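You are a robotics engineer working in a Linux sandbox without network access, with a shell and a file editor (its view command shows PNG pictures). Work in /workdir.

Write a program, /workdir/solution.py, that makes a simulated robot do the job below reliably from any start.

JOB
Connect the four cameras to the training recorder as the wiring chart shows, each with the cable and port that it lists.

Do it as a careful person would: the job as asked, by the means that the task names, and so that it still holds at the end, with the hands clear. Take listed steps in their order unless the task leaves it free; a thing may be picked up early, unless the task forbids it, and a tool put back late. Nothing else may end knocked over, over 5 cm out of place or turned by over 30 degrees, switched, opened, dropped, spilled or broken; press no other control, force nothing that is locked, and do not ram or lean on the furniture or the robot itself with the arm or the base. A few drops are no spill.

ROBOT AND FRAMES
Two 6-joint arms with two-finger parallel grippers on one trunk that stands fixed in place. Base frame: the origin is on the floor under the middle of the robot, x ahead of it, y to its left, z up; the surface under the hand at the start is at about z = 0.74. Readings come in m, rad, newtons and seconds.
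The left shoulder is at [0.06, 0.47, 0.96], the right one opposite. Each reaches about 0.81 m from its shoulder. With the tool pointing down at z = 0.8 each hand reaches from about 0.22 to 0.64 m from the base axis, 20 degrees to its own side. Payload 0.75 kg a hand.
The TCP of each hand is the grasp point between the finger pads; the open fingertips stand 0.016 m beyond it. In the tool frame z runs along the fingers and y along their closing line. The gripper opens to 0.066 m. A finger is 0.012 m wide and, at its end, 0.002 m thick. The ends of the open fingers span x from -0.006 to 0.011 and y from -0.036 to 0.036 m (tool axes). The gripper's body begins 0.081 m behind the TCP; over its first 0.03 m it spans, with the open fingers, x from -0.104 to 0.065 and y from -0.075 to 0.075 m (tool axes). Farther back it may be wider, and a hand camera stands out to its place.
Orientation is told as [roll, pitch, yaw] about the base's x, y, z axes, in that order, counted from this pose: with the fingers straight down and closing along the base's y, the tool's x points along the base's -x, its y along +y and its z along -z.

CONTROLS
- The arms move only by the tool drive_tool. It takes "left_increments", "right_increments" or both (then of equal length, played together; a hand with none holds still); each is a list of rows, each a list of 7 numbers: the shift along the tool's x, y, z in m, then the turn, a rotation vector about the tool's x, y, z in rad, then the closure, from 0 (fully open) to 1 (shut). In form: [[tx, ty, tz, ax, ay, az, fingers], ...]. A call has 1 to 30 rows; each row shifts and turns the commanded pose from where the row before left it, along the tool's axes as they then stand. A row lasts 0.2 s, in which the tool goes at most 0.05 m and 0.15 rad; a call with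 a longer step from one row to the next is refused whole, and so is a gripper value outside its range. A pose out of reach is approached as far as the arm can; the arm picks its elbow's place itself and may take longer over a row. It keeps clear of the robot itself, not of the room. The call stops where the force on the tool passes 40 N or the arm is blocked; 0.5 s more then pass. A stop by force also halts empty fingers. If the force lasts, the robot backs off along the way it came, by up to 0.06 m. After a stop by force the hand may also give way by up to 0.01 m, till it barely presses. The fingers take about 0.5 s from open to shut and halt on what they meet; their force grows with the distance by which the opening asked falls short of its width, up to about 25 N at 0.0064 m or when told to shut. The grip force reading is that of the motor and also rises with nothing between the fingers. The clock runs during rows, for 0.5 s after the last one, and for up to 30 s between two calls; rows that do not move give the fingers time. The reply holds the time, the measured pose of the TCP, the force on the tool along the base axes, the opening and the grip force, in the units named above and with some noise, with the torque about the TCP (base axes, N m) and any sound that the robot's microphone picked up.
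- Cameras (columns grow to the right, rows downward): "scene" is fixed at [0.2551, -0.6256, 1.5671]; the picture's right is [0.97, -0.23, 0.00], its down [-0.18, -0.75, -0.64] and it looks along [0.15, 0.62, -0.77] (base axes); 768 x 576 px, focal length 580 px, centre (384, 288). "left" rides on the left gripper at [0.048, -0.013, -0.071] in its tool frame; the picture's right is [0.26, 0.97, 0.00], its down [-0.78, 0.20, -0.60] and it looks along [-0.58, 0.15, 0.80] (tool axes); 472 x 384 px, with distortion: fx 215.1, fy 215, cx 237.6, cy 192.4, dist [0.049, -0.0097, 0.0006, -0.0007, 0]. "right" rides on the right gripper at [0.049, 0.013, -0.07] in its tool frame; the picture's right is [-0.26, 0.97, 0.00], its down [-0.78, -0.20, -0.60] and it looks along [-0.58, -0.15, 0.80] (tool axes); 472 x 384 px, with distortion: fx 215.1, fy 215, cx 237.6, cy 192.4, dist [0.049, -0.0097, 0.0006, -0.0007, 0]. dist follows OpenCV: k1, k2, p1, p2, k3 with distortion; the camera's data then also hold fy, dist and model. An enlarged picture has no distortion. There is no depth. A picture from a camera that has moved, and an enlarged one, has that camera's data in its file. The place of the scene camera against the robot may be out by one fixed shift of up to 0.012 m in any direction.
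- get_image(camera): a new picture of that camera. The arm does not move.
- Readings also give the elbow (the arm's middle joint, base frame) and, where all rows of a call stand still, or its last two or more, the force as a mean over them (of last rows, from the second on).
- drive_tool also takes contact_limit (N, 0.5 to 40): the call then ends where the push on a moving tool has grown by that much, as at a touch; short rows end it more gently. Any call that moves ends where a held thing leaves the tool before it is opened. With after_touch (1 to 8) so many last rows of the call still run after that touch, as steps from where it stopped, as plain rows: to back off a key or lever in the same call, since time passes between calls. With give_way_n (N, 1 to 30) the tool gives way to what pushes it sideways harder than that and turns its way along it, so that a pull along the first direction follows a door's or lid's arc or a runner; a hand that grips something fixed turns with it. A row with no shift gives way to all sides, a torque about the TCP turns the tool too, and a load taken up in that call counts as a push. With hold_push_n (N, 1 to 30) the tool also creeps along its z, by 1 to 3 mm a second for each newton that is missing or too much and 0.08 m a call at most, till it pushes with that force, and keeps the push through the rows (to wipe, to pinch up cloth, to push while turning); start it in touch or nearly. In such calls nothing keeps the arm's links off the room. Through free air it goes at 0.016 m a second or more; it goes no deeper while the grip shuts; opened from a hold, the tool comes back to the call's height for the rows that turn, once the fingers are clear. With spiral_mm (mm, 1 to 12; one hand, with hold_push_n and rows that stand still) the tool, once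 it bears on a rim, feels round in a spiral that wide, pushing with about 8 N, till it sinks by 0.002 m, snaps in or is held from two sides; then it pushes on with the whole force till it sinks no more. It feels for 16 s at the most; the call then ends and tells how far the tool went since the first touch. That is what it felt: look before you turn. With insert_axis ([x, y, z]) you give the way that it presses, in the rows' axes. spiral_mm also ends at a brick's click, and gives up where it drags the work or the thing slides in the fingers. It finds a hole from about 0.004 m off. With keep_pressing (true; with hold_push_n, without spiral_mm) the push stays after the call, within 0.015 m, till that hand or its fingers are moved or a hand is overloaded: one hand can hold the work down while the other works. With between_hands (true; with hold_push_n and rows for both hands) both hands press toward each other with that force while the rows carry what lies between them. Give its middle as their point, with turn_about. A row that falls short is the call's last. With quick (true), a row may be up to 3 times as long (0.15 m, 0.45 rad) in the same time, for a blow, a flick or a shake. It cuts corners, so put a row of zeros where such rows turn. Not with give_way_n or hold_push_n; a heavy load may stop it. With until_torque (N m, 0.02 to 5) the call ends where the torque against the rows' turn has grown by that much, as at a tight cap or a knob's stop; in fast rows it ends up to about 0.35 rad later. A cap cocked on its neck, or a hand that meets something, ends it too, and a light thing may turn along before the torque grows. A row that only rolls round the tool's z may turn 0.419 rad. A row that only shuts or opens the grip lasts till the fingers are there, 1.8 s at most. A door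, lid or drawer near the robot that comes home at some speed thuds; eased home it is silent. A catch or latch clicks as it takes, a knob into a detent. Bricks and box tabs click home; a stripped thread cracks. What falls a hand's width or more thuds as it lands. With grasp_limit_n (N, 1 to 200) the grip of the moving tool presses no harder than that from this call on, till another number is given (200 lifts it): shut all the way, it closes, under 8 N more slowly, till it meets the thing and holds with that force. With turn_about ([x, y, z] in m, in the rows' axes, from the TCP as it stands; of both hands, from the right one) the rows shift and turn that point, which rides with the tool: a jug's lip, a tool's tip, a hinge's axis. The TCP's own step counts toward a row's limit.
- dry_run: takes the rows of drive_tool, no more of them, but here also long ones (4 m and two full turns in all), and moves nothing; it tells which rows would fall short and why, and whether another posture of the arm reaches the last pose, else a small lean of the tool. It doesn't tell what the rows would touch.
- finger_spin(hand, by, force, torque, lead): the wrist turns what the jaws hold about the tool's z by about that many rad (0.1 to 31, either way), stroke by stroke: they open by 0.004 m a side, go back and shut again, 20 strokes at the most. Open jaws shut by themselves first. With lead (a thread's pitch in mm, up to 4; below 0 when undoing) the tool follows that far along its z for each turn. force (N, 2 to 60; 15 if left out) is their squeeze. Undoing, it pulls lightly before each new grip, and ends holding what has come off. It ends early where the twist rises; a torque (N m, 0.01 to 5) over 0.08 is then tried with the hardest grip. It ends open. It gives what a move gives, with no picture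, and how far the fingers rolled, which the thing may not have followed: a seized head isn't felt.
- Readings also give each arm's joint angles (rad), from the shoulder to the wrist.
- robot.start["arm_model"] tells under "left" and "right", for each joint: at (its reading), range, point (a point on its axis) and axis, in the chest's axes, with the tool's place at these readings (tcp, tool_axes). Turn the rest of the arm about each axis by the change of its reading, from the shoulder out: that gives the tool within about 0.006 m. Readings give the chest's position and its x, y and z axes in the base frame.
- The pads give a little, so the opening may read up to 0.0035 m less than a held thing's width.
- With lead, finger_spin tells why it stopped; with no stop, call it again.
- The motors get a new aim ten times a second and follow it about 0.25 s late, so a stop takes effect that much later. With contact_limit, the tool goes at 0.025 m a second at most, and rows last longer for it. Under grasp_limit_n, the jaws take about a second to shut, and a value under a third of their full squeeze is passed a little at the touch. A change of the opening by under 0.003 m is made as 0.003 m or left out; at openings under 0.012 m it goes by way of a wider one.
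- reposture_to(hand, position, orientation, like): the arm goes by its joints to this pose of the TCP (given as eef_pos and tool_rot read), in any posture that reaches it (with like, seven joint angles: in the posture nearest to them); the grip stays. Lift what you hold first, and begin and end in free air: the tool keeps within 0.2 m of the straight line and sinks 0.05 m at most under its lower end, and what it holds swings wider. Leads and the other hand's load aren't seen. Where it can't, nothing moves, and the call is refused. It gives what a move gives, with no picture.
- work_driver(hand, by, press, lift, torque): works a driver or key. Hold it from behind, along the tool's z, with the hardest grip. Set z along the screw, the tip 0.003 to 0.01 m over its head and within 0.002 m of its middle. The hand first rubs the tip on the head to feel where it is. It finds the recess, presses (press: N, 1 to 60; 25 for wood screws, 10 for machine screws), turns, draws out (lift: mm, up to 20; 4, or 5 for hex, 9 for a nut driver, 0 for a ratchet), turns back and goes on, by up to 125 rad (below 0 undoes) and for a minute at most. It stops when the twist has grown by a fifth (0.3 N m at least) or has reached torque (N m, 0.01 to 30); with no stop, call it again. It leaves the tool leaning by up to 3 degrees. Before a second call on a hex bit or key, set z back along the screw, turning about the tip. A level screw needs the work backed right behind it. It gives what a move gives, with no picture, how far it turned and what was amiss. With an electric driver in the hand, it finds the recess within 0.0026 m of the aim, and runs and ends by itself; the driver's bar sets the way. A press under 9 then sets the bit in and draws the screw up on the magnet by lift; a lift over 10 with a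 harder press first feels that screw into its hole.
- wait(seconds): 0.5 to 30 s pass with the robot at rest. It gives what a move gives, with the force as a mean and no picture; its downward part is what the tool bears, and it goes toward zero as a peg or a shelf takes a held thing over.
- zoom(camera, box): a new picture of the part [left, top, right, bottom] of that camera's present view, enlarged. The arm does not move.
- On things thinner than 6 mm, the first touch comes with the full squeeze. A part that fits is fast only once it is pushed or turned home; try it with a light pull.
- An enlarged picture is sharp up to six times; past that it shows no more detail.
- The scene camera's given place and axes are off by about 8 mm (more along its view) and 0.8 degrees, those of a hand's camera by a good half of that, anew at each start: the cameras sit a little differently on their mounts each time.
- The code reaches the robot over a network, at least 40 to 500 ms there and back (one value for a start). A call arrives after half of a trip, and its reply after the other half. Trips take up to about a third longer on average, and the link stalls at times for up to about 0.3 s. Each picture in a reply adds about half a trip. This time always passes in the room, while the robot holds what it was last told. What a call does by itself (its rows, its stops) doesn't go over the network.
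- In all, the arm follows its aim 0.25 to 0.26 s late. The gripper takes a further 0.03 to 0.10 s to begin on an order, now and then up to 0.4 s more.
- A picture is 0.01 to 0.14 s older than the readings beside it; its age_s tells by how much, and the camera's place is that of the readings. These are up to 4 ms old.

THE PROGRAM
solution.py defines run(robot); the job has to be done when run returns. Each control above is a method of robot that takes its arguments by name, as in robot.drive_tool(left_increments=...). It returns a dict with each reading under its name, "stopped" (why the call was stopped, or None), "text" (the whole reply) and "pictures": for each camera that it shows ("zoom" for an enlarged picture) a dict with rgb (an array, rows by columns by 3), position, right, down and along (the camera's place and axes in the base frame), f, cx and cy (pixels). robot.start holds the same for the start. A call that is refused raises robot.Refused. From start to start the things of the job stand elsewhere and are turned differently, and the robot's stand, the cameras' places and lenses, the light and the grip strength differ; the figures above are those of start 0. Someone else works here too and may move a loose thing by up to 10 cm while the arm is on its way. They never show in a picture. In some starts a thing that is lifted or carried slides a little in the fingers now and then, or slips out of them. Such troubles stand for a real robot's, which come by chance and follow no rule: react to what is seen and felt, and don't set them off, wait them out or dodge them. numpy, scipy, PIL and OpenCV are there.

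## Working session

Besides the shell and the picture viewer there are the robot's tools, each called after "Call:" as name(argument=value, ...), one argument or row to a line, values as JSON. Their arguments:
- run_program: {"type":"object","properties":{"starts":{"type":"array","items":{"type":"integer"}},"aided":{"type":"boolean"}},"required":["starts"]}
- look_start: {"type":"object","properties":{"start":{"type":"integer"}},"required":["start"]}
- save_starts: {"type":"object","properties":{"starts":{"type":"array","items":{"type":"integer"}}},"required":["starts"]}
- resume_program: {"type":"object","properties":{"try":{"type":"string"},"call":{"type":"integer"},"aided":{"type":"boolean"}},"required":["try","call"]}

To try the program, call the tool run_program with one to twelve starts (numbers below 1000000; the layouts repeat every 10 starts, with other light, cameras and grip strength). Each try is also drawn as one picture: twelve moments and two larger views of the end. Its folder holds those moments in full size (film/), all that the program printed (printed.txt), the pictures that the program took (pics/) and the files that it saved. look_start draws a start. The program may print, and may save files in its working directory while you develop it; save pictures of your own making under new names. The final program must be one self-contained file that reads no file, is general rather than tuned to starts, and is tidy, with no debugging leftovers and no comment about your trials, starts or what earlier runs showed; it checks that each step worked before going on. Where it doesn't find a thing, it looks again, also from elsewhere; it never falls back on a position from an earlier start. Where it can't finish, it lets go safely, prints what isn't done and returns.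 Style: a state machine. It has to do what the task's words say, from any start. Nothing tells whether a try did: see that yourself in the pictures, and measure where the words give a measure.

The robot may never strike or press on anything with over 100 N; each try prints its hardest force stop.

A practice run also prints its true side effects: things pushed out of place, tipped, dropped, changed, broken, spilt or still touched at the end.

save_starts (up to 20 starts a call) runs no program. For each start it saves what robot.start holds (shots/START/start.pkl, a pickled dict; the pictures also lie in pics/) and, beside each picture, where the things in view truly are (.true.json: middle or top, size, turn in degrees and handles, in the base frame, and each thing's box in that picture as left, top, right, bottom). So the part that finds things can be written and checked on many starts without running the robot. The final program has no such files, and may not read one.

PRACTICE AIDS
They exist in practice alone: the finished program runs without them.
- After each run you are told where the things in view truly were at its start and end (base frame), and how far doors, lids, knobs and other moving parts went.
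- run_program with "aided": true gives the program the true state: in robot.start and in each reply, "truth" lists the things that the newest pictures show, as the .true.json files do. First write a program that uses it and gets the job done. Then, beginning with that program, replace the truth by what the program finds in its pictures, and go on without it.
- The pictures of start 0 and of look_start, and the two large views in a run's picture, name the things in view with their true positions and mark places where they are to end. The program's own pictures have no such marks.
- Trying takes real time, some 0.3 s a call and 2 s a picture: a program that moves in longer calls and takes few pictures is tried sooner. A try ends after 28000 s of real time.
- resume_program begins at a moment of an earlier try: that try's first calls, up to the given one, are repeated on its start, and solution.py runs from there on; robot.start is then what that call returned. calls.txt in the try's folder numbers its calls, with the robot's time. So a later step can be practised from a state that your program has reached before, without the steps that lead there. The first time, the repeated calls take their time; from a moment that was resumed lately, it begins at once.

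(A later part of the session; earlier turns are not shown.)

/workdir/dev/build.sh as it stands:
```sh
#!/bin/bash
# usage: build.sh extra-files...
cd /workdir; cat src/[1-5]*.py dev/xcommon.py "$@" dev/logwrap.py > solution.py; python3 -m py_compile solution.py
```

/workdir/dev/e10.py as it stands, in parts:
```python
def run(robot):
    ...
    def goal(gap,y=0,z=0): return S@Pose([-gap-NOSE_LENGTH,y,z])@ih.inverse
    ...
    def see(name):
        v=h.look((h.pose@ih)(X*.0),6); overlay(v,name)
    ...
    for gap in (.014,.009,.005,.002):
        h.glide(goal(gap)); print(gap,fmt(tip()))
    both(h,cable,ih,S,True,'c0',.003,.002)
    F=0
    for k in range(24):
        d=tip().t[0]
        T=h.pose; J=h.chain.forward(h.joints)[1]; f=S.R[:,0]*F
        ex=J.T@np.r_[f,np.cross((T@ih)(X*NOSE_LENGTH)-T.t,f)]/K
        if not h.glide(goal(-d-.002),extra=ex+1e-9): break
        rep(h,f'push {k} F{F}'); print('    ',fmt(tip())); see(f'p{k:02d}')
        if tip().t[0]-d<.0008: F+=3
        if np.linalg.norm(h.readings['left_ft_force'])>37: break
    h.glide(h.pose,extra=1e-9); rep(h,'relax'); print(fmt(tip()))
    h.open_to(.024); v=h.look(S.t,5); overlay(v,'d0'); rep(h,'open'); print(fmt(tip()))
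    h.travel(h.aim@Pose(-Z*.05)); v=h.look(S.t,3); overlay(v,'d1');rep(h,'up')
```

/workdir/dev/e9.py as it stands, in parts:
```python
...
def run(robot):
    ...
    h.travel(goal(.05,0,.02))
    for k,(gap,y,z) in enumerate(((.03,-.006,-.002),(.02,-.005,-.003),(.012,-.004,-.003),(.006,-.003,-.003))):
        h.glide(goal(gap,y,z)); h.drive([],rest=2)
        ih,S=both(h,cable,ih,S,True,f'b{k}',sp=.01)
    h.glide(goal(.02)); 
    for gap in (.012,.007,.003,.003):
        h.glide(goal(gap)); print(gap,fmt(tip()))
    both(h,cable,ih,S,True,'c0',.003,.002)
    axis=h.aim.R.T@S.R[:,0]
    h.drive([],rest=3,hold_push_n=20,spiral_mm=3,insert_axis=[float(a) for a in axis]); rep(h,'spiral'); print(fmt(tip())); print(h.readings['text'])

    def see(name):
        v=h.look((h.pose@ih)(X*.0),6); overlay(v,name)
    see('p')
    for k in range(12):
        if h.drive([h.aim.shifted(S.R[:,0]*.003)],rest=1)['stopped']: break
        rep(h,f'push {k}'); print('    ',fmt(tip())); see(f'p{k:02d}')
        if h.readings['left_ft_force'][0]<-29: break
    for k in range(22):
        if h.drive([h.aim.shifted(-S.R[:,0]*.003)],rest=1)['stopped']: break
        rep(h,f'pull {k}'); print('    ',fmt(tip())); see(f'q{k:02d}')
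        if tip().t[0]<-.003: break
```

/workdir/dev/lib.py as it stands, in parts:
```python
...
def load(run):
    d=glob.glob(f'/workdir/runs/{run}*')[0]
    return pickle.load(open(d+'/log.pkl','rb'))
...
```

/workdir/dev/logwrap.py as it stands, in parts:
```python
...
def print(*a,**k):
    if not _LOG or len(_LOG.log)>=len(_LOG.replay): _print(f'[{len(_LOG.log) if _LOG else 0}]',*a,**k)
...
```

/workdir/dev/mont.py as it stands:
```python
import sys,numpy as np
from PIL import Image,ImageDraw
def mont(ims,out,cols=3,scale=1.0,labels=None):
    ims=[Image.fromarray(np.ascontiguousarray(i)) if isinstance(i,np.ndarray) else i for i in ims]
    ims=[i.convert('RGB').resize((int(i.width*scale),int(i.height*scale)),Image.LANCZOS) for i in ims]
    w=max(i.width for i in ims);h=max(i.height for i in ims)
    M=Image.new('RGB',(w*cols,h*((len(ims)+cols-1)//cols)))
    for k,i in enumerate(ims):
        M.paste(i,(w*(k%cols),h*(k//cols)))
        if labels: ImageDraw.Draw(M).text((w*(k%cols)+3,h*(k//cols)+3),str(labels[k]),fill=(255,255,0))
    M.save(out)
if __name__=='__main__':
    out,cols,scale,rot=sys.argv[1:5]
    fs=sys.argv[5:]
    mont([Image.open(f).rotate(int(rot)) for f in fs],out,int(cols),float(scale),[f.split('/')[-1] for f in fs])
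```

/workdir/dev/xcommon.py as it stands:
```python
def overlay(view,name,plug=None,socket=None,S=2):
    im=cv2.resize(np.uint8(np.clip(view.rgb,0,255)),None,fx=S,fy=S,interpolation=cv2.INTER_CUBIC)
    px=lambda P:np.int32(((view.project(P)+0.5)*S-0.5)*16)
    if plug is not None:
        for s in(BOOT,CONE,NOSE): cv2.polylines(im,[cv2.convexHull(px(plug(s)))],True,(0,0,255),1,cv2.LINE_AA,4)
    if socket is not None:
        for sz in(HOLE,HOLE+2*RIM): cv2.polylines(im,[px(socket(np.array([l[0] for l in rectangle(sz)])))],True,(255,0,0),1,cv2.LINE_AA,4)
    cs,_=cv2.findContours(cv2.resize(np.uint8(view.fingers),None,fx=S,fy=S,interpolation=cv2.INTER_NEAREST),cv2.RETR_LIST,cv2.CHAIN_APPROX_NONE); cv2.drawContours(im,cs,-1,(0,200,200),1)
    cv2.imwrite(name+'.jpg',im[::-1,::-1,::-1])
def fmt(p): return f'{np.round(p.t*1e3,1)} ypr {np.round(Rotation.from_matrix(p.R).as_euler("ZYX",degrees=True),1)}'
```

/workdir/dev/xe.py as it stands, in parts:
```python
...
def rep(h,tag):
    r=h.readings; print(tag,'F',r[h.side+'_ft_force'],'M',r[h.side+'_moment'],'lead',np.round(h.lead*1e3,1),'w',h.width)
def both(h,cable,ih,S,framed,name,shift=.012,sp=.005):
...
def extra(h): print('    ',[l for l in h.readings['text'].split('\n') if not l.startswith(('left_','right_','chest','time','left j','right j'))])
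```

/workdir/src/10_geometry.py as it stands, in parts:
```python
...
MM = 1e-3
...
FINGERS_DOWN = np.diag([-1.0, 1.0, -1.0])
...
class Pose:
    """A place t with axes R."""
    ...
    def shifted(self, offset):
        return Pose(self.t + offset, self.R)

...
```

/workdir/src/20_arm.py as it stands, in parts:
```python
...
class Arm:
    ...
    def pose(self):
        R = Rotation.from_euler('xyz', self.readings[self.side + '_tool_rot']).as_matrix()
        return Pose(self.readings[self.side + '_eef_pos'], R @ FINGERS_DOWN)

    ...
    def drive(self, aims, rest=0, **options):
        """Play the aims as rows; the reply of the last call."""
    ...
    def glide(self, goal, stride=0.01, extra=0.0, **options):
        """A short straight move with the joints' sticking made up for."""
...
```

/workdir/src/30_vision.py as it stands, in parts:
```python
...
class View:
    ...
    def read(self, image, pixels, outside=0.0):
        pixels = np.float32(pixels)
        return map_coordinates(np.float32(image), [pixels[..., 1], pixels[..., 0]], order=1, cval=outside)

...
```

Call:
run_program(
  starts=[0],
)

```text
start 0: the program ran to its end; ended at 68 s after 63 calls; force stops 1, the hardest at 40 N; side effects: none; picture: runs/012_start0/film.png
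truly, at the start (base frame, m): red network cable middle [0.344, 0.314, 0.743]; red plug middle [0.255, 0.158, 0.745], turned 163.0 degrees; red plug middle [0.3, 0.13, 0.745], turned 163.0 degrees; green network cable middle [0.372, -0.231, 0.743]; green plug middle [0.349, -0.048, 0.745], turned -2.0 degrees; green plug middle [0.397, -0.049, 0.745], turned -2.0 degrees; orange network cable middle [0.412, 0.3, 0.745]; orange plug middle [0.391, 0.109, 0.745], turned 179.0 degrees; orange plug middle [0.431, 0.128, 0.745], turned 174.0 degrees; purple network cable middle [0.288, -0.235, 0.743]; purple plug middle [0.254, -0.055, 0.745], turned 4.0 degrees; purple plug middle [0.302, -0.051, 0.745], turned 4.0 degrees
truly, at the end (base frame, m): red network cable middle [0.342, 0.314, 0.743]; red plug middle [0.254, 0.159, 0.745], turned 165.0 degrees; red plug middle [0.292, 0.133, 0.746], turned 158.0 degrees; green network cable middle [0.372, -0.231, 0.743]; green plug middle [0.349, -0.048, 0.745], turned -2.0 degrees; green plug middle [0.387, -0.05, 0.745], turned 4.0 degrees; orange network cable middle [0.365, 0.147, 0.745]; orange plug middle [0.408, -0.035, 0.745], turned -159.0 degrees; orange plug middle [0.456, -0.009, 0.745], turned -167.0 degrees; purple network cable middle [0.288, -0.235, 0.743]; purple plug middle [0.302, -0.051, 0.745], turned 4.0 degrees; teal t-shirt middle [0.321, -0.786, 0.786], its own corners (two of the hem, then the upper outer ends) [[0.364, -0.688, 0.742], [0.345, -0.72, 0.741], [0.281, -0.69, 0.771], [0.296, -0.69, 0.744]], the middle of its top edge [0.3, -0.845, 0.819], 12% lying open
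 | tip [-12.2  -4.4  -2.7] ypr [-0.  0. -0.]
[33] b3 plug 103 0.87 [-0.4 -0.  -0.1] ypr [-0.3  0.5 -0. ] | sock 0.89 104 1.0 [462.7   6.7 775.1] ypr [-1.7 -1.3 -0.6] | tip [-6.4 -4.1 -3.5] ypr [-0.3  0.4  0.1]
[35] 0.014 [-12.9   1.7   0.2] ypr [ 0.2 -0.1 -0.1]
[36] 0.009 [-9.5 -0.  -0.5] ypr [0.1 0.1 0.1]
[37] 0.005 [-5.4 -1.1  1.2] ypr [0.1 0.1 0.1]
[38] 0.002 [-2.1  0.3  1.1] ypr [ 0.1 -0.  -0.1]
[39] c0 plug 110 0.8 [-0.5 -0.1  0. ] ypr [-0.3  0.6 -0.1] | sock 0.62 62 1.0 [463.8   6.8 774.7] ypr [-1.7 -1.3 -0.6] | tip [-2.9 -0.1  1.9] ypr [ 0.1  0.1 -0.2]
[40] push 0 F0 F [-9.5, 14.6, 2.2] M [-0.2, -0.01, -0.05] lead [ -4.3  10.5 -11.3   5.9   2.6 -12.6] w 0.0129
[40]      [-0.4  0.2 -1.1] ypr [ 0.1 -0.1 -0.1]
[42] push 1 F0 F [-9.8, 14.6, 3.6] M [-0.25, -0.12, -0.15] lead [ -5.   13.4 -16.2   5.7   6.7  -8.4] w 0.0129
[42]      [ 0.6 -0.1 -0.9] ypr [-0.2 -0.1 -0.1]
[44] push 2 F0 F [-13.3, 17.7, 5.1] M [-0.2, -0.17, -0.13] lead [ -7.3  11.  -10.3   6.6  -2.  -11.5] w 0.0129
[44]      [ 1.  -0.4 -0.6] ypr [ 0.  -0.1  0.1]
[46] push 3 F3 F [-13.2, 10.8, 7.1] M [-0.07, -0.19, -0.03] lead [-14.5  11.4 -11.4  -5.2  -3.2  -2.6] w 0.0129
[46]      [ 1.3 -0.5 -0.6] ypr [-0.3 -0.   0.2]
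[48] push 4 F6 F [-16.4, 11.6, 7.7] M [0.11, 0.17, 0.14] lead [-22.4   6.5  -0.3 -21.6 -17.2   5.3] w 0.0129
[48]      [ 1.3 -0.4 -0.6] ypr [0.2 0.3 0.3]
[50] push 5 F9 F [-11.1, -0.7, -1.7] M [0.09, 0.17, 0.03] lead [-30.5 -29.3   4.5 -30.3 -21.9   2.6] w 0.0129
[50]      [ 1.3 -0.3 -0.5] ypr [0.2 0.2 0.3]
[52] push 6 F12 F [-6.4, -15.2, 0.8] M [0.4, 0.45, 0.31] lead [-38.9 -26.9  -4.1 -31.8 -15.    0.7] w 0.0129
[52]      [ 1.5 -0.3 -0.5] ypr [-0.6 -0.1  0.5]
[54] push 7 F15 F [-25.8, 11.0, 8.6] M [-0.07, 0.43, 0.05] lead [-47.5  10.  -15.2 -35.6 -15.1  -0.2] w 0.0129
[54]      [ 1.4 -0.2 -0.7] ypr [-0.2 -0.1  0.3]
[56] push 8 F18 F [-29.3, 13.3, 8.2] M [0.11, 0.14, -0.02] lead [-55.8   7.5 -14.3 -40.9 -18.5  -1.2] w 0.0129
[56]      [ 1.6 -0.1 -0.6] ypr [-0.6 -0.2  0.7]
[58]    [stopped] stopped in row 3 (left hand): the force on the tool passed its limit at 40 N (the readings are from after the 
[59] relax F [-0.3, -0.1, 0.7] M [0.12, -0.06, -0.01] lead [ 0.4 -0.1  1.  -2.8 -1.1  0.6] w 0.0129
[59] [ 1.  -0.7 -0.7] ypr [-0.3 -0.   0.8]
[61] open F [3.7, -7.1, 0.6] M [0.25, 0.16, 0.18] lead [-0.  -1.3  2.3  4.  -1.8 -3.9] w 0.024
[61] [ 1.8 -0.5 -0.4] ypr [-0.3 -0.3  0.9]
[63] up F [9.9, -14.8, -4.3] M [-0.29, -0.15, -0.19] lead [  3.3 -25.7   6.6   8.5   4.9  -2.2] w 0.024
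```

```bash
cd /workdir; tail -n +8 runs/012*/printed.txt | cut -c1-200;  python3 dev/mont.py /tmp/m.png 5 0.33 0 runs/012_start0/p*.jpg runs/012_start0/d0.jpg
```

```text
[24] b0 plug 101 0.99 [ 0.1  0.1 -0.3] ypr [-0.4  0.4 -0.3] | sock 0.89 147 1.0 [462.5   5.2 775.2] ypr [-1.7 -0.8 -0.6] | tip [-31.   -7.7  -2.1] ypr [-1.8  0.4  0.8]
[27] b1 plug 108 1.0 [-0.4 -0.  -0.1] ypr [-0.3  0.7 -0.2] | sock 0.94 112 1.0 [462.7   6.  775.2] ypr [-1.7 -0.8 -0.7] | tip [-20.9  -4.6  -2. ] ypr [0.8 0.3 0.3]
[30] b2 plug 110 0.96 [-0.3 -0.  -0.1] ypr [-0.3  0.6 -0.1] | sock 0.92 103 1.0 [462.7   6.3 775. ] ypr [-1.7 -1.  -0.7] | tip [-12.2  -4.4  -2.7] ypr [-0.  0. -0.]
[33] b3 plug 103 0.87 [-0.4 -0.  -0.1] ypr [-0.3  0.5 -0. ] | sock 0.89 104 1.0 [462.7   6.7 775.1] ypr [-1.7 -1.3 -0.6] | tip [-6.4 -4.1 -3.5] ypr [-0.3  0.4  0.1]
[35] 0.014 [-12.9   1.7   0.2] ypr [ 0.2 -0.1 -0.1]
[36] 0.009 [-9.5 -0.  -0.5] ypr [0.1 0.1 0.1]
[37] 0.005 [-5.4 -1.1  1.2] ypr [0.1 0.1 0.1]
[38] 0.002 [-2.1  0.3  1.1] ypr [ 0.1 -0.  -0.1]
[39] c0 plug 110 0.8 [-0.5 -0.1  0. ] ypr [-0.3  0.6 -0.1] | sock 0.62 62 1.0 [463.8   6.8 774.7] ypr [-1.7 -1.3 -0.6] | tip [-2.9 -0.1  1.9] ypr [ 0.1  0.1 -0.2]
[40] push 0 F0 F [-9.5, 14.6, 2.2] M [-0.2, -0.01, -0.05] lead [ -4.3  10.5 -11.3   5.9   2.6 -12.6] w 0.0129
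[40]      [-0.4  0.2 -1.1] ypr [ 0.1 -0.1 -0.1]
[42] push 1 F0 F [-9.8, 14.6, 3.6] M [-0.25, -0.12, -0.15] lead [ -5.   13.4 -16.2   5.7   6.7  -8.4] w 0.0129
[42]      [ 0.6 -0.1 -0.9] ypr [-0.2 -0.1 -0.1]
[44] push 2 F0 F [-13.3, 17.7, 5.1] M [-0.2, -0.17, -0.13] lead [ -7.3  11.  -10.3   6.6  -2.  -11.5] w 0.0129
[44]      [ 1.  -0.4 -0.6] ypr [ 0.  -0.1  0.1]
[46] push 3 F3 F [-13.2, 10.8, 7.1] M [-0.07, -0.19, -0.03] lead [-14.5  11.4 -11.4  -5.2  -3.2  -2.6] w 0.0129
[46]      [ 1.3 -0.5 -0.6] ypr [-0.3 -0.   0.2]
[48] push 4 F6 F [-16.4, 11.6, 7.7] M [0.11, 0.17, 0.14] lead [-22.4   6.5  -0.3 -21.6 -17.2   5.3] w 0.0129
[48]      [ 1.3 -0.4 -0.6] ypr [0.2 0.3 0.3]
[50] push 5 F9 F [-11.1, -0.7, -1.7] M [0.09, 0.17, 0.03] lead [-30.5 -29.3   4.5 -30.3 -21.9   2.6] w 0.0129
[50]      [ 1.3 -0.3 -0.5] ypr [0.2 0.2 0.3]
[52] push 6 F12 F [-6.4, -15.2, 0.8] M [0.4, 0.45, 0.31] lead [-38.9 -26.9  -4.1 -31.8 -15.    0.7] w 0.0129
[52]      [ 1.5 -0.3 -0.5] ypr [-0.6 -0.1  0.5]
[54] push 7 F15 F [-25.8, 11.0, 8.6] M [-0.07, 0.43, 0.05] lead [-47.5  10.  -15.2 -35.6 -15.1  -0.2] w 0.0129
[54]      [ 1.4 -0.2 -0.7] ypr [-0.2 -0.1  0.3]
[56] push 8 F18 F [-29.3, 13.3, 8.2] M [0.11, 0.14, -0.02] lead [-55.8   7.5 -14.3 -40.9 -18.5  -1.2] w 0.0129
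[56]      [ 1.6 -0.1 -0.6] ypr [-0.6 -0.2  0.7]
[58]    [stopped] stopped in row 3 (left hand): the force on the tool passed its limit at 40 N (the readings are from after the 
[59] relax F [-0.3, -0.1, 0.7] M [0.12, -0.06, -0.01] lead [ 0.4 -0.1  1.  -2.8 -1.1  0.6] w 0.0129
[59] [ 1.  -0.7 -0.7] ypr [-0.3 -0.   0.8]
[61] open F [3.7, -7.1, 0.6] M [0.25, 0.16, 0.18] lead [-0.  -1.3  2.3  4.  -1.8 -3.9] w 0.024
[61] [ 1.8 -0.5 -0.4] ypr [-0.3 -0.3  0.9]
[63] up F [9.9, -14.8, -4.3] M [-0.29, -0.15, -0.19] lead [  3.3 -25.7   6.6   8.5   4.9  -2.2] w 0.024
```

View /tmp/m.png

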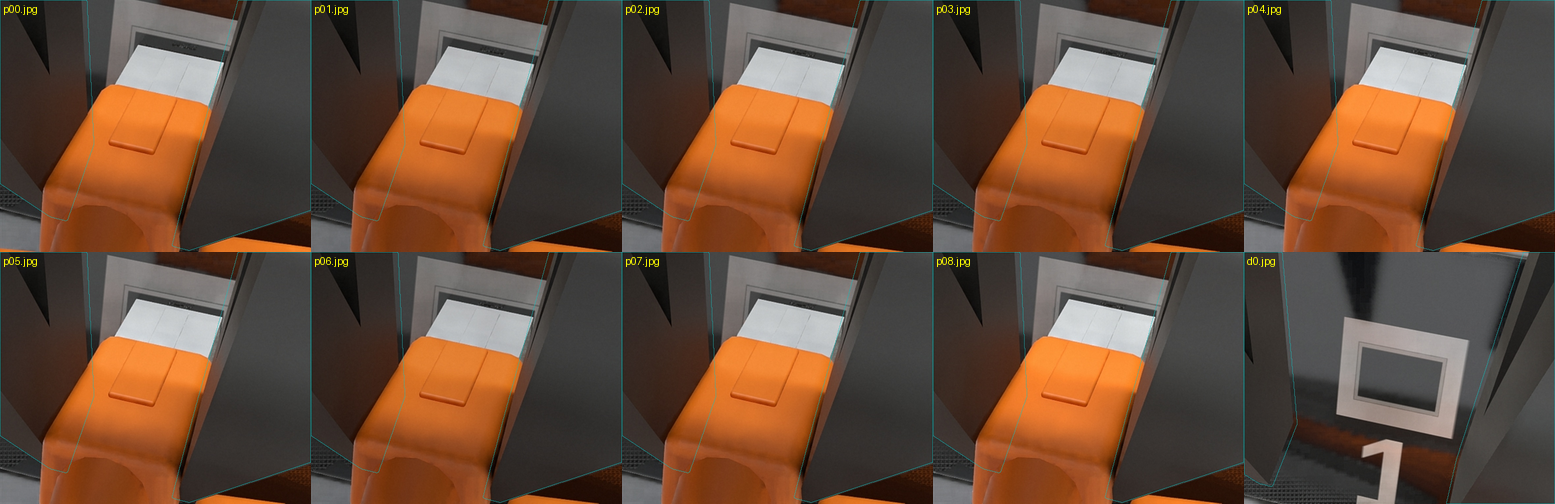

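```bash
cd /workdir; python3 - <<'E'
s=open('/workdir/dev/e10.py').read()
s="REPLAY=('012',39)\n"+s.replace("    F=0\n","""    axis=h.aim.R.T@S.R[:,0]
    h.drive([],rest=3,hold_push_n=6,spiral_mm=2,insert_axis=[float(a) for a in axis]); rep(h,'spiral'); print(fmt(tip())); extra(h); print(h.readings['time_s'],[l for l in h.readings['text'].split('\\n') if 'touch' in l]); see('p')
    h.drive([],rest=5); rep(h,'rest'); print(fmt(tip())); extra(h)
    F=0
""").replace("h.glide(goal(-d-.002),extra=ex+1e-9)","h.glide(h.pose.shifted(S.R[:,0]*.001),extra=ex+1e-9)")
open('/workdir/dev/e11.py','w').write(s)
E
dev/build.sh dev/xe.py dev/e11.py
```

```text
(no output)
```

Call:
resume_program(
  try="runs/012_start0",
  call=39,
)

```text
start 0: the program ran to its end; ended at 78 s after 26 calls; force stops 1, the hardest at 40 N; side effects: none; picture: runs/013_start0/film.png
truly, at the start (base frame, m): red network cable middle [0.344, 0.314, 0.743]; red plug middle [0.255, 0.158, 0.745], turned 163.0 degrees; red plug middle [0.3, 0.13, 0.745], turned 163.0 degrees; green network cable middle [0.372, -0.231, 0.743]; green plug middle [0.349, -0.048, 0.745], turned -2.0 degrees; green plug middle [0.397, -0.049, 0.745], turned -2.0 degrees; orange network cable middle [0.412, 0.3, 0.745]; orange plug middle [0.391, 0.109, 0.745], turned 179.0 degrees; orange plug middle [0.431, 0.128, 0.745], turned 174.0 degrees; purple network cable middle [0.288, -0.235, 0.743]; purple plug middle [0.254, -0.055, 0.745], turned 4.0 degrees; purple plug middle [0.302, -0.051, 0.745], turned 4.0 degrees
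truly, at the end (base frame, m): red network cable middle [0.342, 0.314, 0.743]; red plug middle [0.255, 0.158, 0.745], turned 165.0 degrees; red plug middle [0.292, 0.133, 0.746], turned 158.0 degrees; green network cable middle [0.372, -0.231, 0.743]; green plug middle [0.349, -0.048, 0.745], turned -2.0 degrees; green plug middle [0.397, -0.049, 0.745], turned -2.0 degrees; orange network cable middle [0.365, 0.142, 0.75]; orange plug middle [0.454, 0.014, 0.771], turned -91.0 degrees; orange plug middle [0.457, -0.008, 0.745], turned -170.0 degrees; purple network cable middle [0.288, -0.235, 0.743]; purple plug middle [0.302, -0.051, 0.745], turned 4.0 degrees; teal t-shirt middle [0.321, -0.786, 0.786], its own corners (two of the hem, then the upper outer ends) [[0.364, -0.688, 0.742], [0.345, -0.72, 0.741], [0.281, -0.69, 0.771], [0.296, -0.69, 0.744]], the middle of its top edge [0.3, -0.845, 0.819], 12% lying open
 spiral F [-0.7, -1.0, 2.5] M [-0.36, -0.02, -0.08] lead [0. 0. 0. 0. 0. 0.] w 0.0129
[40] [ 7.2  0.2 -2.4] ypr [-0.2  1.7  0.3]
[40]      ['the left tool went since the first touch: [0.006, 0.0001, -0.0015]', 'stops so far: 1, the hardest at 40 N', 'stopped in row 3 (left hand): the force on the tool passed its limit at 40 N (the readings are from after the stop); the commanded pose is now the measured one']
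[40] 57.5 ['the left tool went since the first touch: [0.006, 0.0001, -0.0015]']
[42] rest F [0.5, -2.0, 1.4] M [0.03, 0.17, 0.05] lead [-0.2  0.4 -0.4  0.  -0.  -0.2] w 0.0129
[42] [ 7.1  0.2 -2.3] ypr [-0.2  1.7  0.3]
[42]      ['stops so far: 1, the hardest at 40 N']
[43] push 0 F0 F [-8.2, 8.8, 4.8] M [-0.01, -0.15, 0.13] lead [ -3.7  13.4 -11.4  -1.4   0.   -1.9] w 0.0129
[43]      [ 7.2  0.3 -2.5] ypr [-0.3  1.8  0.3]
[45] push 1 F3 F [-15.7, 18.3, 2.9] M [-0.29, -0.07, -0.16] lead [-11.5  12.5 -10.  -11.5  -4.1  -0.5] w 0.0129
[45]      [ 7.2  0.3 -2.5] ypr [-0.4  2.   0.4]
[47] push 2 F6 F [-9.5, 1.0, 4.1] M [0.22, 0.31, 0.26] lead [-20.2  12.8 -13.2 -16.1  -2.8  -6.2] w 0.0129
[47]      [ 7.3  0.4 -2.5] ypr [-0.4  2.   0.4]
[49] push 3 F9 F [-21.4, 16.9, 4.4] M [-0.11, 0.07, 0.02] lead [-27.2  10.2  -8.1 -30.3  -9.7   0.8] w 0.0129
[49]      [ 7.5  0.4 -2.6] ypr [-0.4  2.2  0.5]
[51] push 4 F12 F [-28.8, 22.3, 5.5] M [-0.28, 0.0, -0.07] lead [-36.6   7.7  -5.3 -34.1 -15.4  -0.5] w 0.0129
[51]      [ 7.8  0.4 -2.6] ypr [-0.5  2.3  0.8]
[53] push 5 F15 F [-24.7, 13.7, 5.7] M [0.02, 0.47, 0.16] lead [-43.8  10.8 -12.8 -44.  -10.   -3.3] w 0.0129
[53]      [ 7.8  0.5 -2.7] ypr [-0.6  2.3  0.9]
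[55] push 6 F18 F [-14.5, -3.8, 5.9] M [0.22, 0.56, 0.27] lead [-51.3  10.2 -15.4 -38.4  -5.2  -7. ] w 0.0129
[55]      [10.3  0.8 -2.1] ypr [-0.9  1.7  1.2]
[57] push 7 F18 F [-26.7, 10.5, 6.1] M [-0.06, 0.62, 0.28] lead [-51.9  10.6 -14.3 -51.2 -10.3  -4.6] w 0.0129
[57]      [10.4  0.9 -2.2] ypr [-1.   1.7  1.3]
[59] push 8 F21 F [-33.6, 18.7, 7.4] M [-0.08, 0.63, 0.18] lead [-59.7   9.  -14.7 -51.7  -8.2  -3.7] w 0.0129
[59]      [11.9  0.8 -2.1] ypr [-1.4  1.3  1.5]
[61] relax F [1.0, -3.4, 1.8] M [0.02, 0.2, 0.08] lead [-61.8   7.2 -10.6 -48.4 -13.   -8.5] w 0.0129
[61] [11.6  0.4 -1.8] ypr [-1.2  1.2  1.7]
[63] open F [5.0, -7.8, 0.6] M [0.27, 0.17, 0.14] lead [-61.4   7.7 -11.5 -50.5 -13.5  -3.4] w 0.024
[63] [11.4  0.6 -1.9] ypr [-1.4  1.3  1.8]
[65] up F [9.7, -15.2, -4.9] M [-0.24, -0.15, -0.17] lead [-54.3 -22.1   7.1 -47.1 -12.6   2.2] w 0.024
```

```bash
cd /workdir; head -14 runs/013*/printed.txt | cut -c1-260;  python3 dev/mont.py /tmp/m.png 5 0.33 0 runs/013_start0/p*.jpg runs/013_start0/d0.jpg
```

```text
[39] c0 plug 110 0.8 [-0.5 -0.1  0. ] ypr [-0.3  0.6 -0.1] | sock 0.62 62 1.0 [463.8   6.8 774.7] ypr [-1.7 -1.3 -0.6] | tip [-2.9 -0.1  1.9] ypr [ 0.1  0.1 -0.2]
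[40]    [stopped] stopped in row 3 (left hand): the force on the tool passed its limit at 40 N (the readings are from after the 
[40] spiral F [-0.7, -1.0, 2.5] M [-0.36, -0.02, -0.08] lead [0. 0. 0. 0. 0. 0.] w 0.0129
[40] [ 7.2  0.2 -2.4] ypr [-0.2  1.7  0.3]
[40]      ['the left tool went since the first touch: [0.006, 0.0001, -0.0015]', 'stops so far: 1, the hardest at 40 N', 'stopped in row 3 (left hand): the force on the tool passed its limit at 40 N (the readings are from after the stop); the commanded pose is
[40] 57.5 ['the left tool went since the first touch: [0.006, 0.0001, -0.0015]']
[42] rest F [0.5, -2.0, 1.4] M [0.03, 0.17, 0.05] lead [-0.2  0.4 -0.4  0.  -0.  -0.2] w 0.0129
[42] [ 7.1  0.2 -2.3] ypr [-0.2  1.7  0.3]
[42]      ['stops so far: 1, the hardest at 40 N']
[43] push 0 F0 F [-8.2, 8.8, 4.8] M [-0.01, -0.15, 0.13] lead [ -3.7  13.4 -11.4  -1.4   0.   -1.9] w 0.0129
[43]      [ 7.2  0.3 -2.5] ypr [-0.3  1.8  0.3]
[45] push 1 F3 F [-15.7, 18.3, 2.9] M [-0.29, -0.07, -0.16] lead [-11.5  12.5 -10.  -11.5  -4.1  -0.5] w 0.0129
[45]      [ 7.2  0.3 -2.5] ypr [-0.4  2.   0.4]
[47] push 2 F6 F [-9.5, 1.0, 4.1] M [0.22, 0.31, 0.26] lead [-20.2  12.8 -13.2 -16.1  -2.8  -6.2] w 0.0129
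```

View /tmp/m.png

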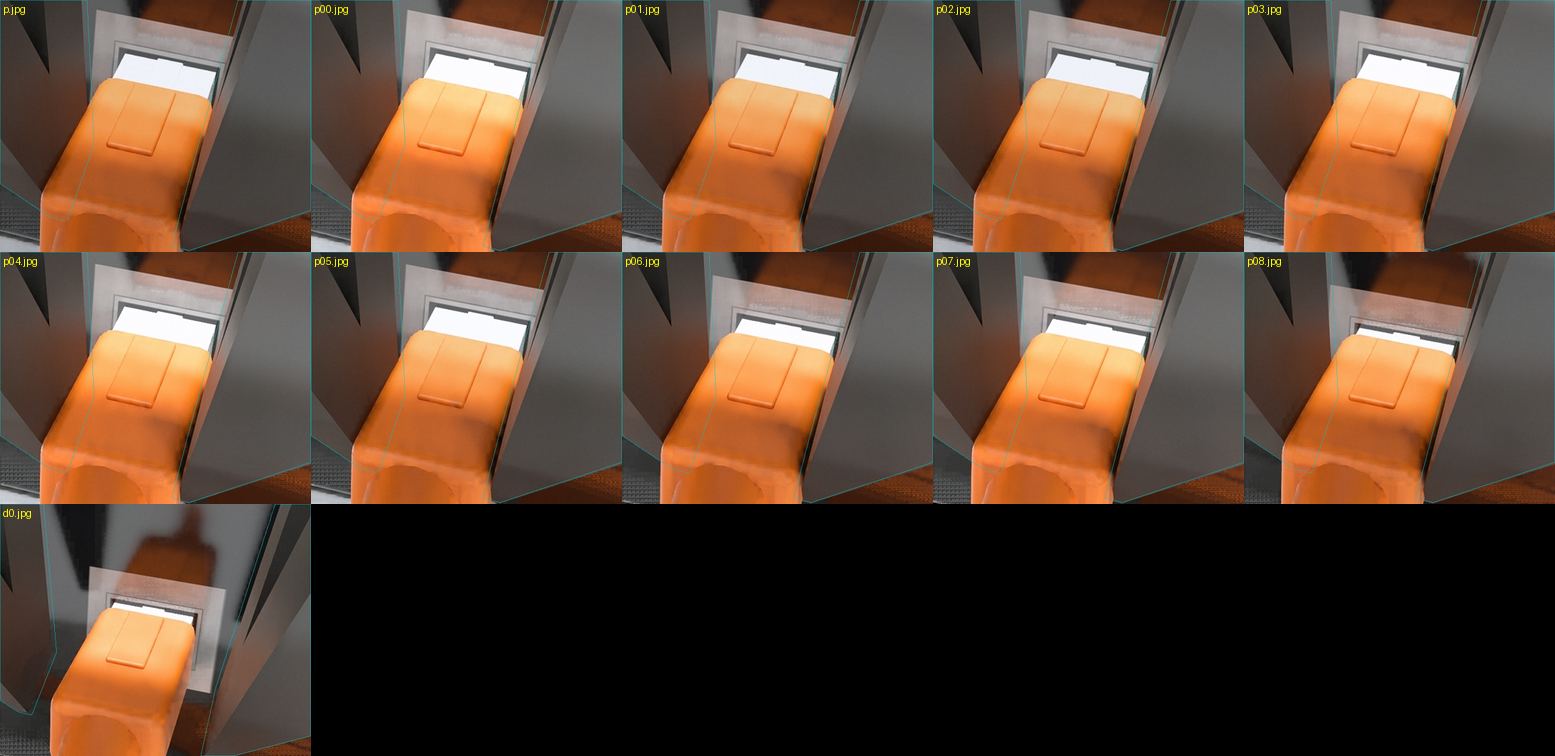

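```bash
cd /workdir; python3 - <<'E'
import json,glob
for s in range(10):
    th={}
    for f in glob.glob(f'shots/{s}/pics/*.true.json')+glob.glob(f'shots/{s+10}/pics/*.true.json'):
        for t in json.load(open(f))['things']: th[(t['name'],round(t['centre'][0],2),round(t['centre'][1],2))]=t
    print(s,'; '.join(f"{t['name'].split()[0][:3]} {t['centre'][0]:.3f} {t['centre'][1]:.3f} {(t['yaw']+270)%360-180:.0f}" for k,t in sorted(th.items()) if 'plug' in k[0]),[k for k in th if 'plug' not in k[0] and 'cable' not in k[0]])
import sys; sys.path.insert(0,'dev')
from mont import mont
from PIL import Image
mont([Image.open(f'shots/{s}/pics/000_scene.png').crop((130,60,700,576)) for s in range(1,10)],'/tmp/m.png',3,0.92,list(range(1,10)))
E
```

```text
0 gre 0.349 -0.048 88; gre 0.397 -0.049 88; ora 0.391 0.109 -91; ora 0.431 0.128 -96; pur 0.254 -0.055 94; pur 0.302 -0.051 94; red 0.255 0.158 -107; red 0.300 0.130 -107 []
1 gre 0.292 0.003 95; gre 0.340 0.008 92; ora 0.305 0.084 -56; ora 0.345 0.110 -56; pur 0.208 -0.122 102; pur 0.242 -0.141 113; red 0.213 0.150 -95; red 0.260 0.146 -95 []
2 gre 0.335 -0.089 105; gre 0.381 -0.077 105; ora 0.411 0.127 -117; ora 0.409 0.171 -128; pur 0.206 -0.161 122; pur 0.246 -0.135 122; red 0.202 0.155 -110; red 0.247 0.139 -110 []
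3 gre 0.359 -0.030 75; gre 0.395 -0.035 71; ora 0.394 0.105 -66; ora 0.437 0.125 -63; pur 0.196 -0.071 98; pur 0.241 -0.078 97; red 0.221 0.047 -94; red 0.269 0.046 -93 []
4 gre 0.406 -0.057 74; gre 0.454 -0.069 72; ora 0.391 0.163 -108; ora 0.436 0.148 -109; pur 0.239 -0.085 97; pur 0.283 -0.091 95; red 0.247 0.072 -110; red 0.292 0.055 -110 []
5 gre 0.439 -0.039 87; gre 0.487 -0.041 87; ora 0.401 0.094 -97; ora 0.448 0.088 -97; pur 0.350 -0.088 74; pur 0.397 -0.101 74; red 0.297 0.169 -104; red 0.344 0.157 -104 []
6 gre 0.385 -0.072 123; gre 0.425 -0.046 123; ora 0.392 0.085 -57; ora 0.432 0.111 -57; pur 0.306 0.006 72; pur 0.351 -0.009 72; red 0.280 0.184 -116; red 0.323 0.163 -116 []
7 gre 0.393 -0.043 128; gre 0.431 -0.013 128; ora 0.380 0.119 -95; ora 0.428 0.115 -95; pur 0.232 -0.177 91; pur 0.280 -0.176 91; red 0.222 0.079 -98; red 0.270 0.072 -98 []
8 gre 0.314 0.004 89; gre 0.362 0.003 89; ora 0.373 0.203 -106; ora 0.419 0.190 -106; pur 0.253 -0.061 81; pur 0.300 -0.068 81; red 0.194 0.064 -115; red 0.237 0.043 -115 []
9 gre 0.375 -0.149 102; gre 0.422 -0.139 102; ora 0.380 0.107 -66; ora 0.422 0.128 -62; pur 0.291 -0.017 80; pur 0.338 -0.026 80; red 0.184 0.150 -93; red 0.227 0.155 -97 []
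```

View /tmp/m.png

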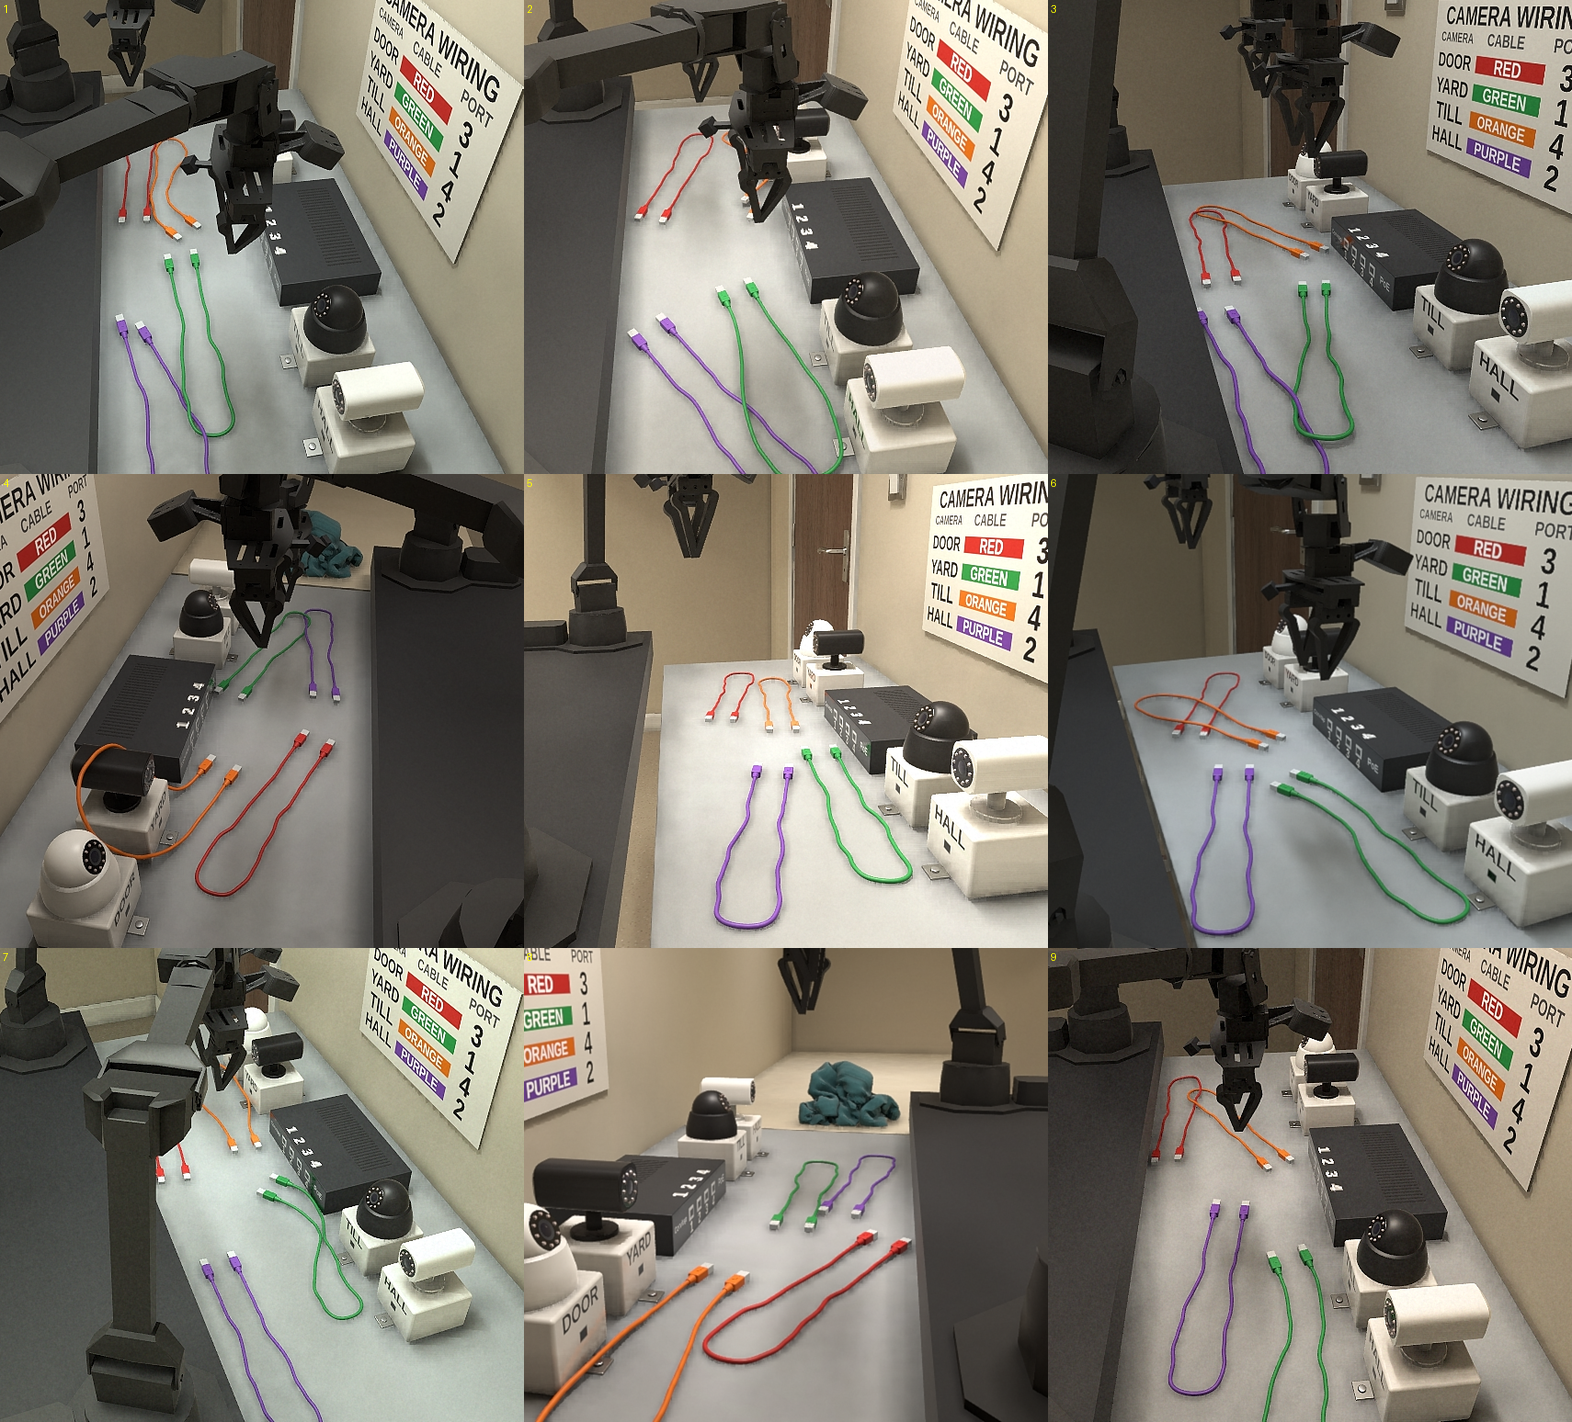

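```bash
cd /workdir; python3 - <<'E'
s=open('/workdir/dev/e10.py').read().split("    F=0\n")[0]
s="REPLAY=('012',39)\n"+s+'''
    S=S@Pose([.001,0,-.0007])
    for k,(y,z) in enumerate(((0,0),(0,-1.5),(1.5,0),(-1.5,0),(0,1.5),(1.2,-1.2),(-1.2,-1.2),(1.2,1.2),(-1.2,1.2),(0,0),(0,-3),(-3,0))):
        for gap in (.012,.007,.004,.002): h.glide(goal(gap,y*MM,z*MM))
        a=tip().t*1e3; t0=h.readings['time_s']
        axis=h.aim.R.T@S.R[:,0]
        r=h.drive([],rest=3,hold_push_n=6,spiral_mm=3,insert_axis=[float(a) for a in axis])
        print('trial',k,np.round(a,1),'->',np.round(tip().t*1e3,1),'t',round(r['time_s']-t0,1),bool(r['stopped']),[l[:150] for l in r['text'].split('\\n') if 'touch' in l or 'felt' in l or 'command' in l and 'stopped' not in l]); see(f'p{k:02d}')
        h.glide(h.pose.shifted(-S.R[:,0]*.015))
        if tip().t[0]>-.002: print('stuck',fmt(tip())); h.glide(h.pose.shifted(-S.R[:,0]*.02))
        robot.reposture_to(hand='left',position=[float(x) for x in goal(.03).t],orientation=[float(x) for x in Rotation.from_matrix(goal(.03).R@FINGERS_DOWN).as_euler('xyz')]); h.aim=goal(.03); h.drive([],rest=1)
        h.glide(goal(.02,-.004,-.003)); ih,_=both(h,cable,ih,S,True,f'r{k}',.004,.002) if k%4==3 else (ih,0)
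'''
open('/workdir/dev/e12.py','w').write(s)
E
dev/build.sh dev/xe.py dev/e12.py
```

```text
(no output)
```

Call:
resume_program(
  try="runs/012_start0",
  call=39,
)

```text
start 0: the program ran to its end; ended at 254 s after 125 calls; force stops 9, the hardest at 40 N; side effects: cw orange cable a is still touched; picture: runs/014_start0/film.png
truly, at the start (base frame, m): red network cable middle [0.344, 0.314, 0.743]; red plug middle [0.255, 0.158, 0.745], turned 163.0 degrees; red plug middle [0.3, 0.13, 0.745], turned 163.0 degrees; green network cable middle [0.372, -0.231, 0.743]; green plug middle [0.349, -0.048, 0.745], turned -2.0 degrees; green plug middle [0.397, -0.049, 0.745], turned -2.0 degrees; orange network cable middle [0.412, 0.3, 0.745]; orange plug middle [0.391, 0.109, 0.745], turned 179.0 degrees; orange plug middle [0.431, 0.128, 0.745], turned 174.0 degrees; purple network cable middle [0.288, -0.235, 0.743]; purple plug middle [0.254, -0.055, 0.745], turned 4.0 degrees; purple plug middle [0.302, -0.051, 0.745], turned 4.0 degrees
truly, at the end (base frame, m): red network cable middle [0.338, 0.316, 0.743]; red plug middle [0.234, 0.166, 0.745], turned 152.0 degrees; red plug middle [0.254, 0.155, 0.746], turned 142.0 degrees; green network cable middle [0.372, -0.231, 0.743]; green plug middle [0.349, -0.048, 0.745], turned -2.0 degrees; green plug middle [0.397, -0.049, 0.745], turned -2.0 degrees; orange network cable middle [0.293, 0.1, 0.745]; orange plug middle [0.417, 0.018, 0.755], turned -89.0 degrees; orange plug middle [0.448, -0.022, 0.745], turned -138.0 degrees; purple network cable middle [0.288, -0.235, 0.743]; purple plug middle [0.302, -0.051, 0.745], turned 4.0 degrees; teal t-shirt middle [0.321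, -0.786, 0.786], its own corners (two of the hem, then the upper outer ends) [[0.364, -0.688, 0.742], [0.345, -0.72, 0.741], [0.281, -0.69, 0.771], [0.296, -0.69, 0.744]], the middle of its top edge [0.3, -0.845, 0.819], 12% lying open
ch: [0.0031, 0.0007, -0.0056]']
[80] r3 plug 115 0.91 [-1.7  0.4  3.5] ypr [ -0.1 -15.7  -1.4] | sock 0.95 76 1.0 [463.7   6.1 774.7] ypr [-1.6 -1.3 -0.7] | tip [-22.2  -0.7   2.4] ypr [  0.3 -15.8  -0.7]
[85]    [stopped] stopped in row 3 (left hand): the force on the tool passed its limit at 40 N (the readings are from after the 
[85] trial 4 [-2.3  1.   1.2] -> [ 2.4 -3.4 -6.2] t 5.2 True ['the left tool went since the first touch: [0.0007, 0.0005, -0.0048]']
[95]    [stopped] stopped in row 3 (left hand): the force on the tool passed its limit at 40 N (the readings are from after the 
[95] trial 5 [-1.7  0.8 -1. ] -> [ 3.1  0.5 -2.8] t 2.9 True ['the left tool went since the first touch: [0.0001, -0.0005, -0.0004]']
[105]    [stopped] stopped in row 3 (left hand): the force on the tool passed its limit at 40 N (the readings are from after the 
[105] trial 6 [-1.5 -1.3 -0.8] -> [  2.3  -4.4 -11.2] t 4.3 True ['the left tool went since the first touch: [0.0004, -0.0006, -0.0073]']
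[115]    [stopped] stopped in row 3 (left hand): the force on the tool passed its limit at 40 N (the readings are from after the 
[115] trial 7 [-0.8 -0.6  3.9] -> [ 2.8  0.3 -3.5] t 2.9 True ['the left tool went since the first touch: [-0.0005, -0.0011, -0.0015]']
[121] r7 plug 91 0.86 [-0.8  0.6  3.6] ypr [ -1.3 -22.6  -2.6] | sock 0.88 155 1.0 [464.3   7.7 774.7] ypr [-1.4 -1.8 -0.9] | tip [-22.1  -0.4 -15.2] ypr [-1.6 -5.3 -0.1]
[126] trial 8 [-4.3  0.3 -3.9] -> [53.5 28.7 52.6] t 9.0 False ['the left tool went since the first touch: [0.0467, 0.0385, 0.0293]']
[128] stuck [52.9 30.  50.4] ypr [ 0.  -1.4 -2.2]
[137]    [stopped] stopped in row 3 (left hand): the force on the tool passed its limit at 40 N (the readings are from after the 
[137] trial 9 [-2.9  0.7 -1.5] -> [ 4.  -4.1 10.6] t 1.6 True []
[147]    [stopped] stopped in row 3 (left hand): it sank and bears again, or is held from two sides; the commanded pose is now th
[147] trial 10 [-1.8 -0.3 -4.3] -> [15.8 -8.5 40.1] t 2.1 True ['the left tool went since the first touch: [0.0057, 0.0021, 0.0095]']
[149] stuck [  2.3 -12.7  49.7] ypr [ 0.1 -2.6 -3.8]
[158]    [stopped] stopped in row 3 (left hand): the force on the tool passed its limit at 40 N (the readings are from after the 
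[158] trial 11 [-2.2 -2.7  0.3] -> [ 3.6 -5.5 10.7] t 1.4 True []
[164] r11 plug 108 1.0 [-4.7  0.1  8. ] ypr [ -0.3 -27.4  -1.1] | sock 0.84 106 0.99 [465.3   8.  773.7] ypr [-1.6 -1.5 -1. ] | tip [-27.4   3.6 -14.9] ypr [ 0.6 -3.5  3.5]
```

```bash
cd /workdir; grep -v stopped runs/014*/printed.txt | cut -c1-200 | head -8;  python3 dev/mont.py /tmp/m.png 6 0.27 0 runs/014_start0/p*.jpg
```

```text
[39] c0 plug 110 0.8 [-0.5 -0.1  0. ] ypr [-0.3  0.6 -0.1] | sock 0.62 62 1.0 [463.8   6.8 774.7] ypr [-1.7 -1.3 -0.6] | tip [-2.9 -0.1  1.9] ypr [ 0.1  0.1 -0.2]
[44] trial 0 [-1.7 -0.3  0.7] -> [ 5.   0.4 -1.8] t 4.5 True ['the left tool went since the first touch: [0.0052, 0.0006, -0.0018]']
[54] trial 1 [-1.3 -0.6 -0.8] -> [ 3.9  0.1 -5.2] t 13.6 True ['the left tool went since the first touch: [0.0044, 0.0006, -0.002]']
[64] trial 2 [-2.9  1.2 -3.3] -> [ 1.8 -6.4 10.7] t 14.1 True ['the left tool went since the first touch: [0.0018, -0.0013, 0.0059]']
[74] trial 3 [-2.  -1.2  0.1] -> [ 4.5  0.5 -7.6] t 9.0 True ['the left tool went since the first touch: [0.0031, 0.0007, -0.0056]']
[80] r3 plug 115 0.91 [-1.7  0.4  3.5] ypr [ -0.1 -15.7  -1.4] | sock 0.95 76 1.0 [463.7   6.1 774.7] ypr [-1.6 -1.3 -0.7] | tip [-22.2  -0.7   2.4] ypr [  0.3 -15.8  -0.7]
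[85] trial 4 [-2.3  1.   1.2] -> [ 2.4 -3.4 -6.2] t 5.2 True ['the left tool went since the first touch: [0.0007, 0.0005, -0.0048]']
[95] trial 5 [-1.7  0.8 -1. ] -> [ 3.1  0.5 -2.8] t 2.9 True ['the left tool went since the first touch: [0.0001, -0.0005, -0.0004]']
```

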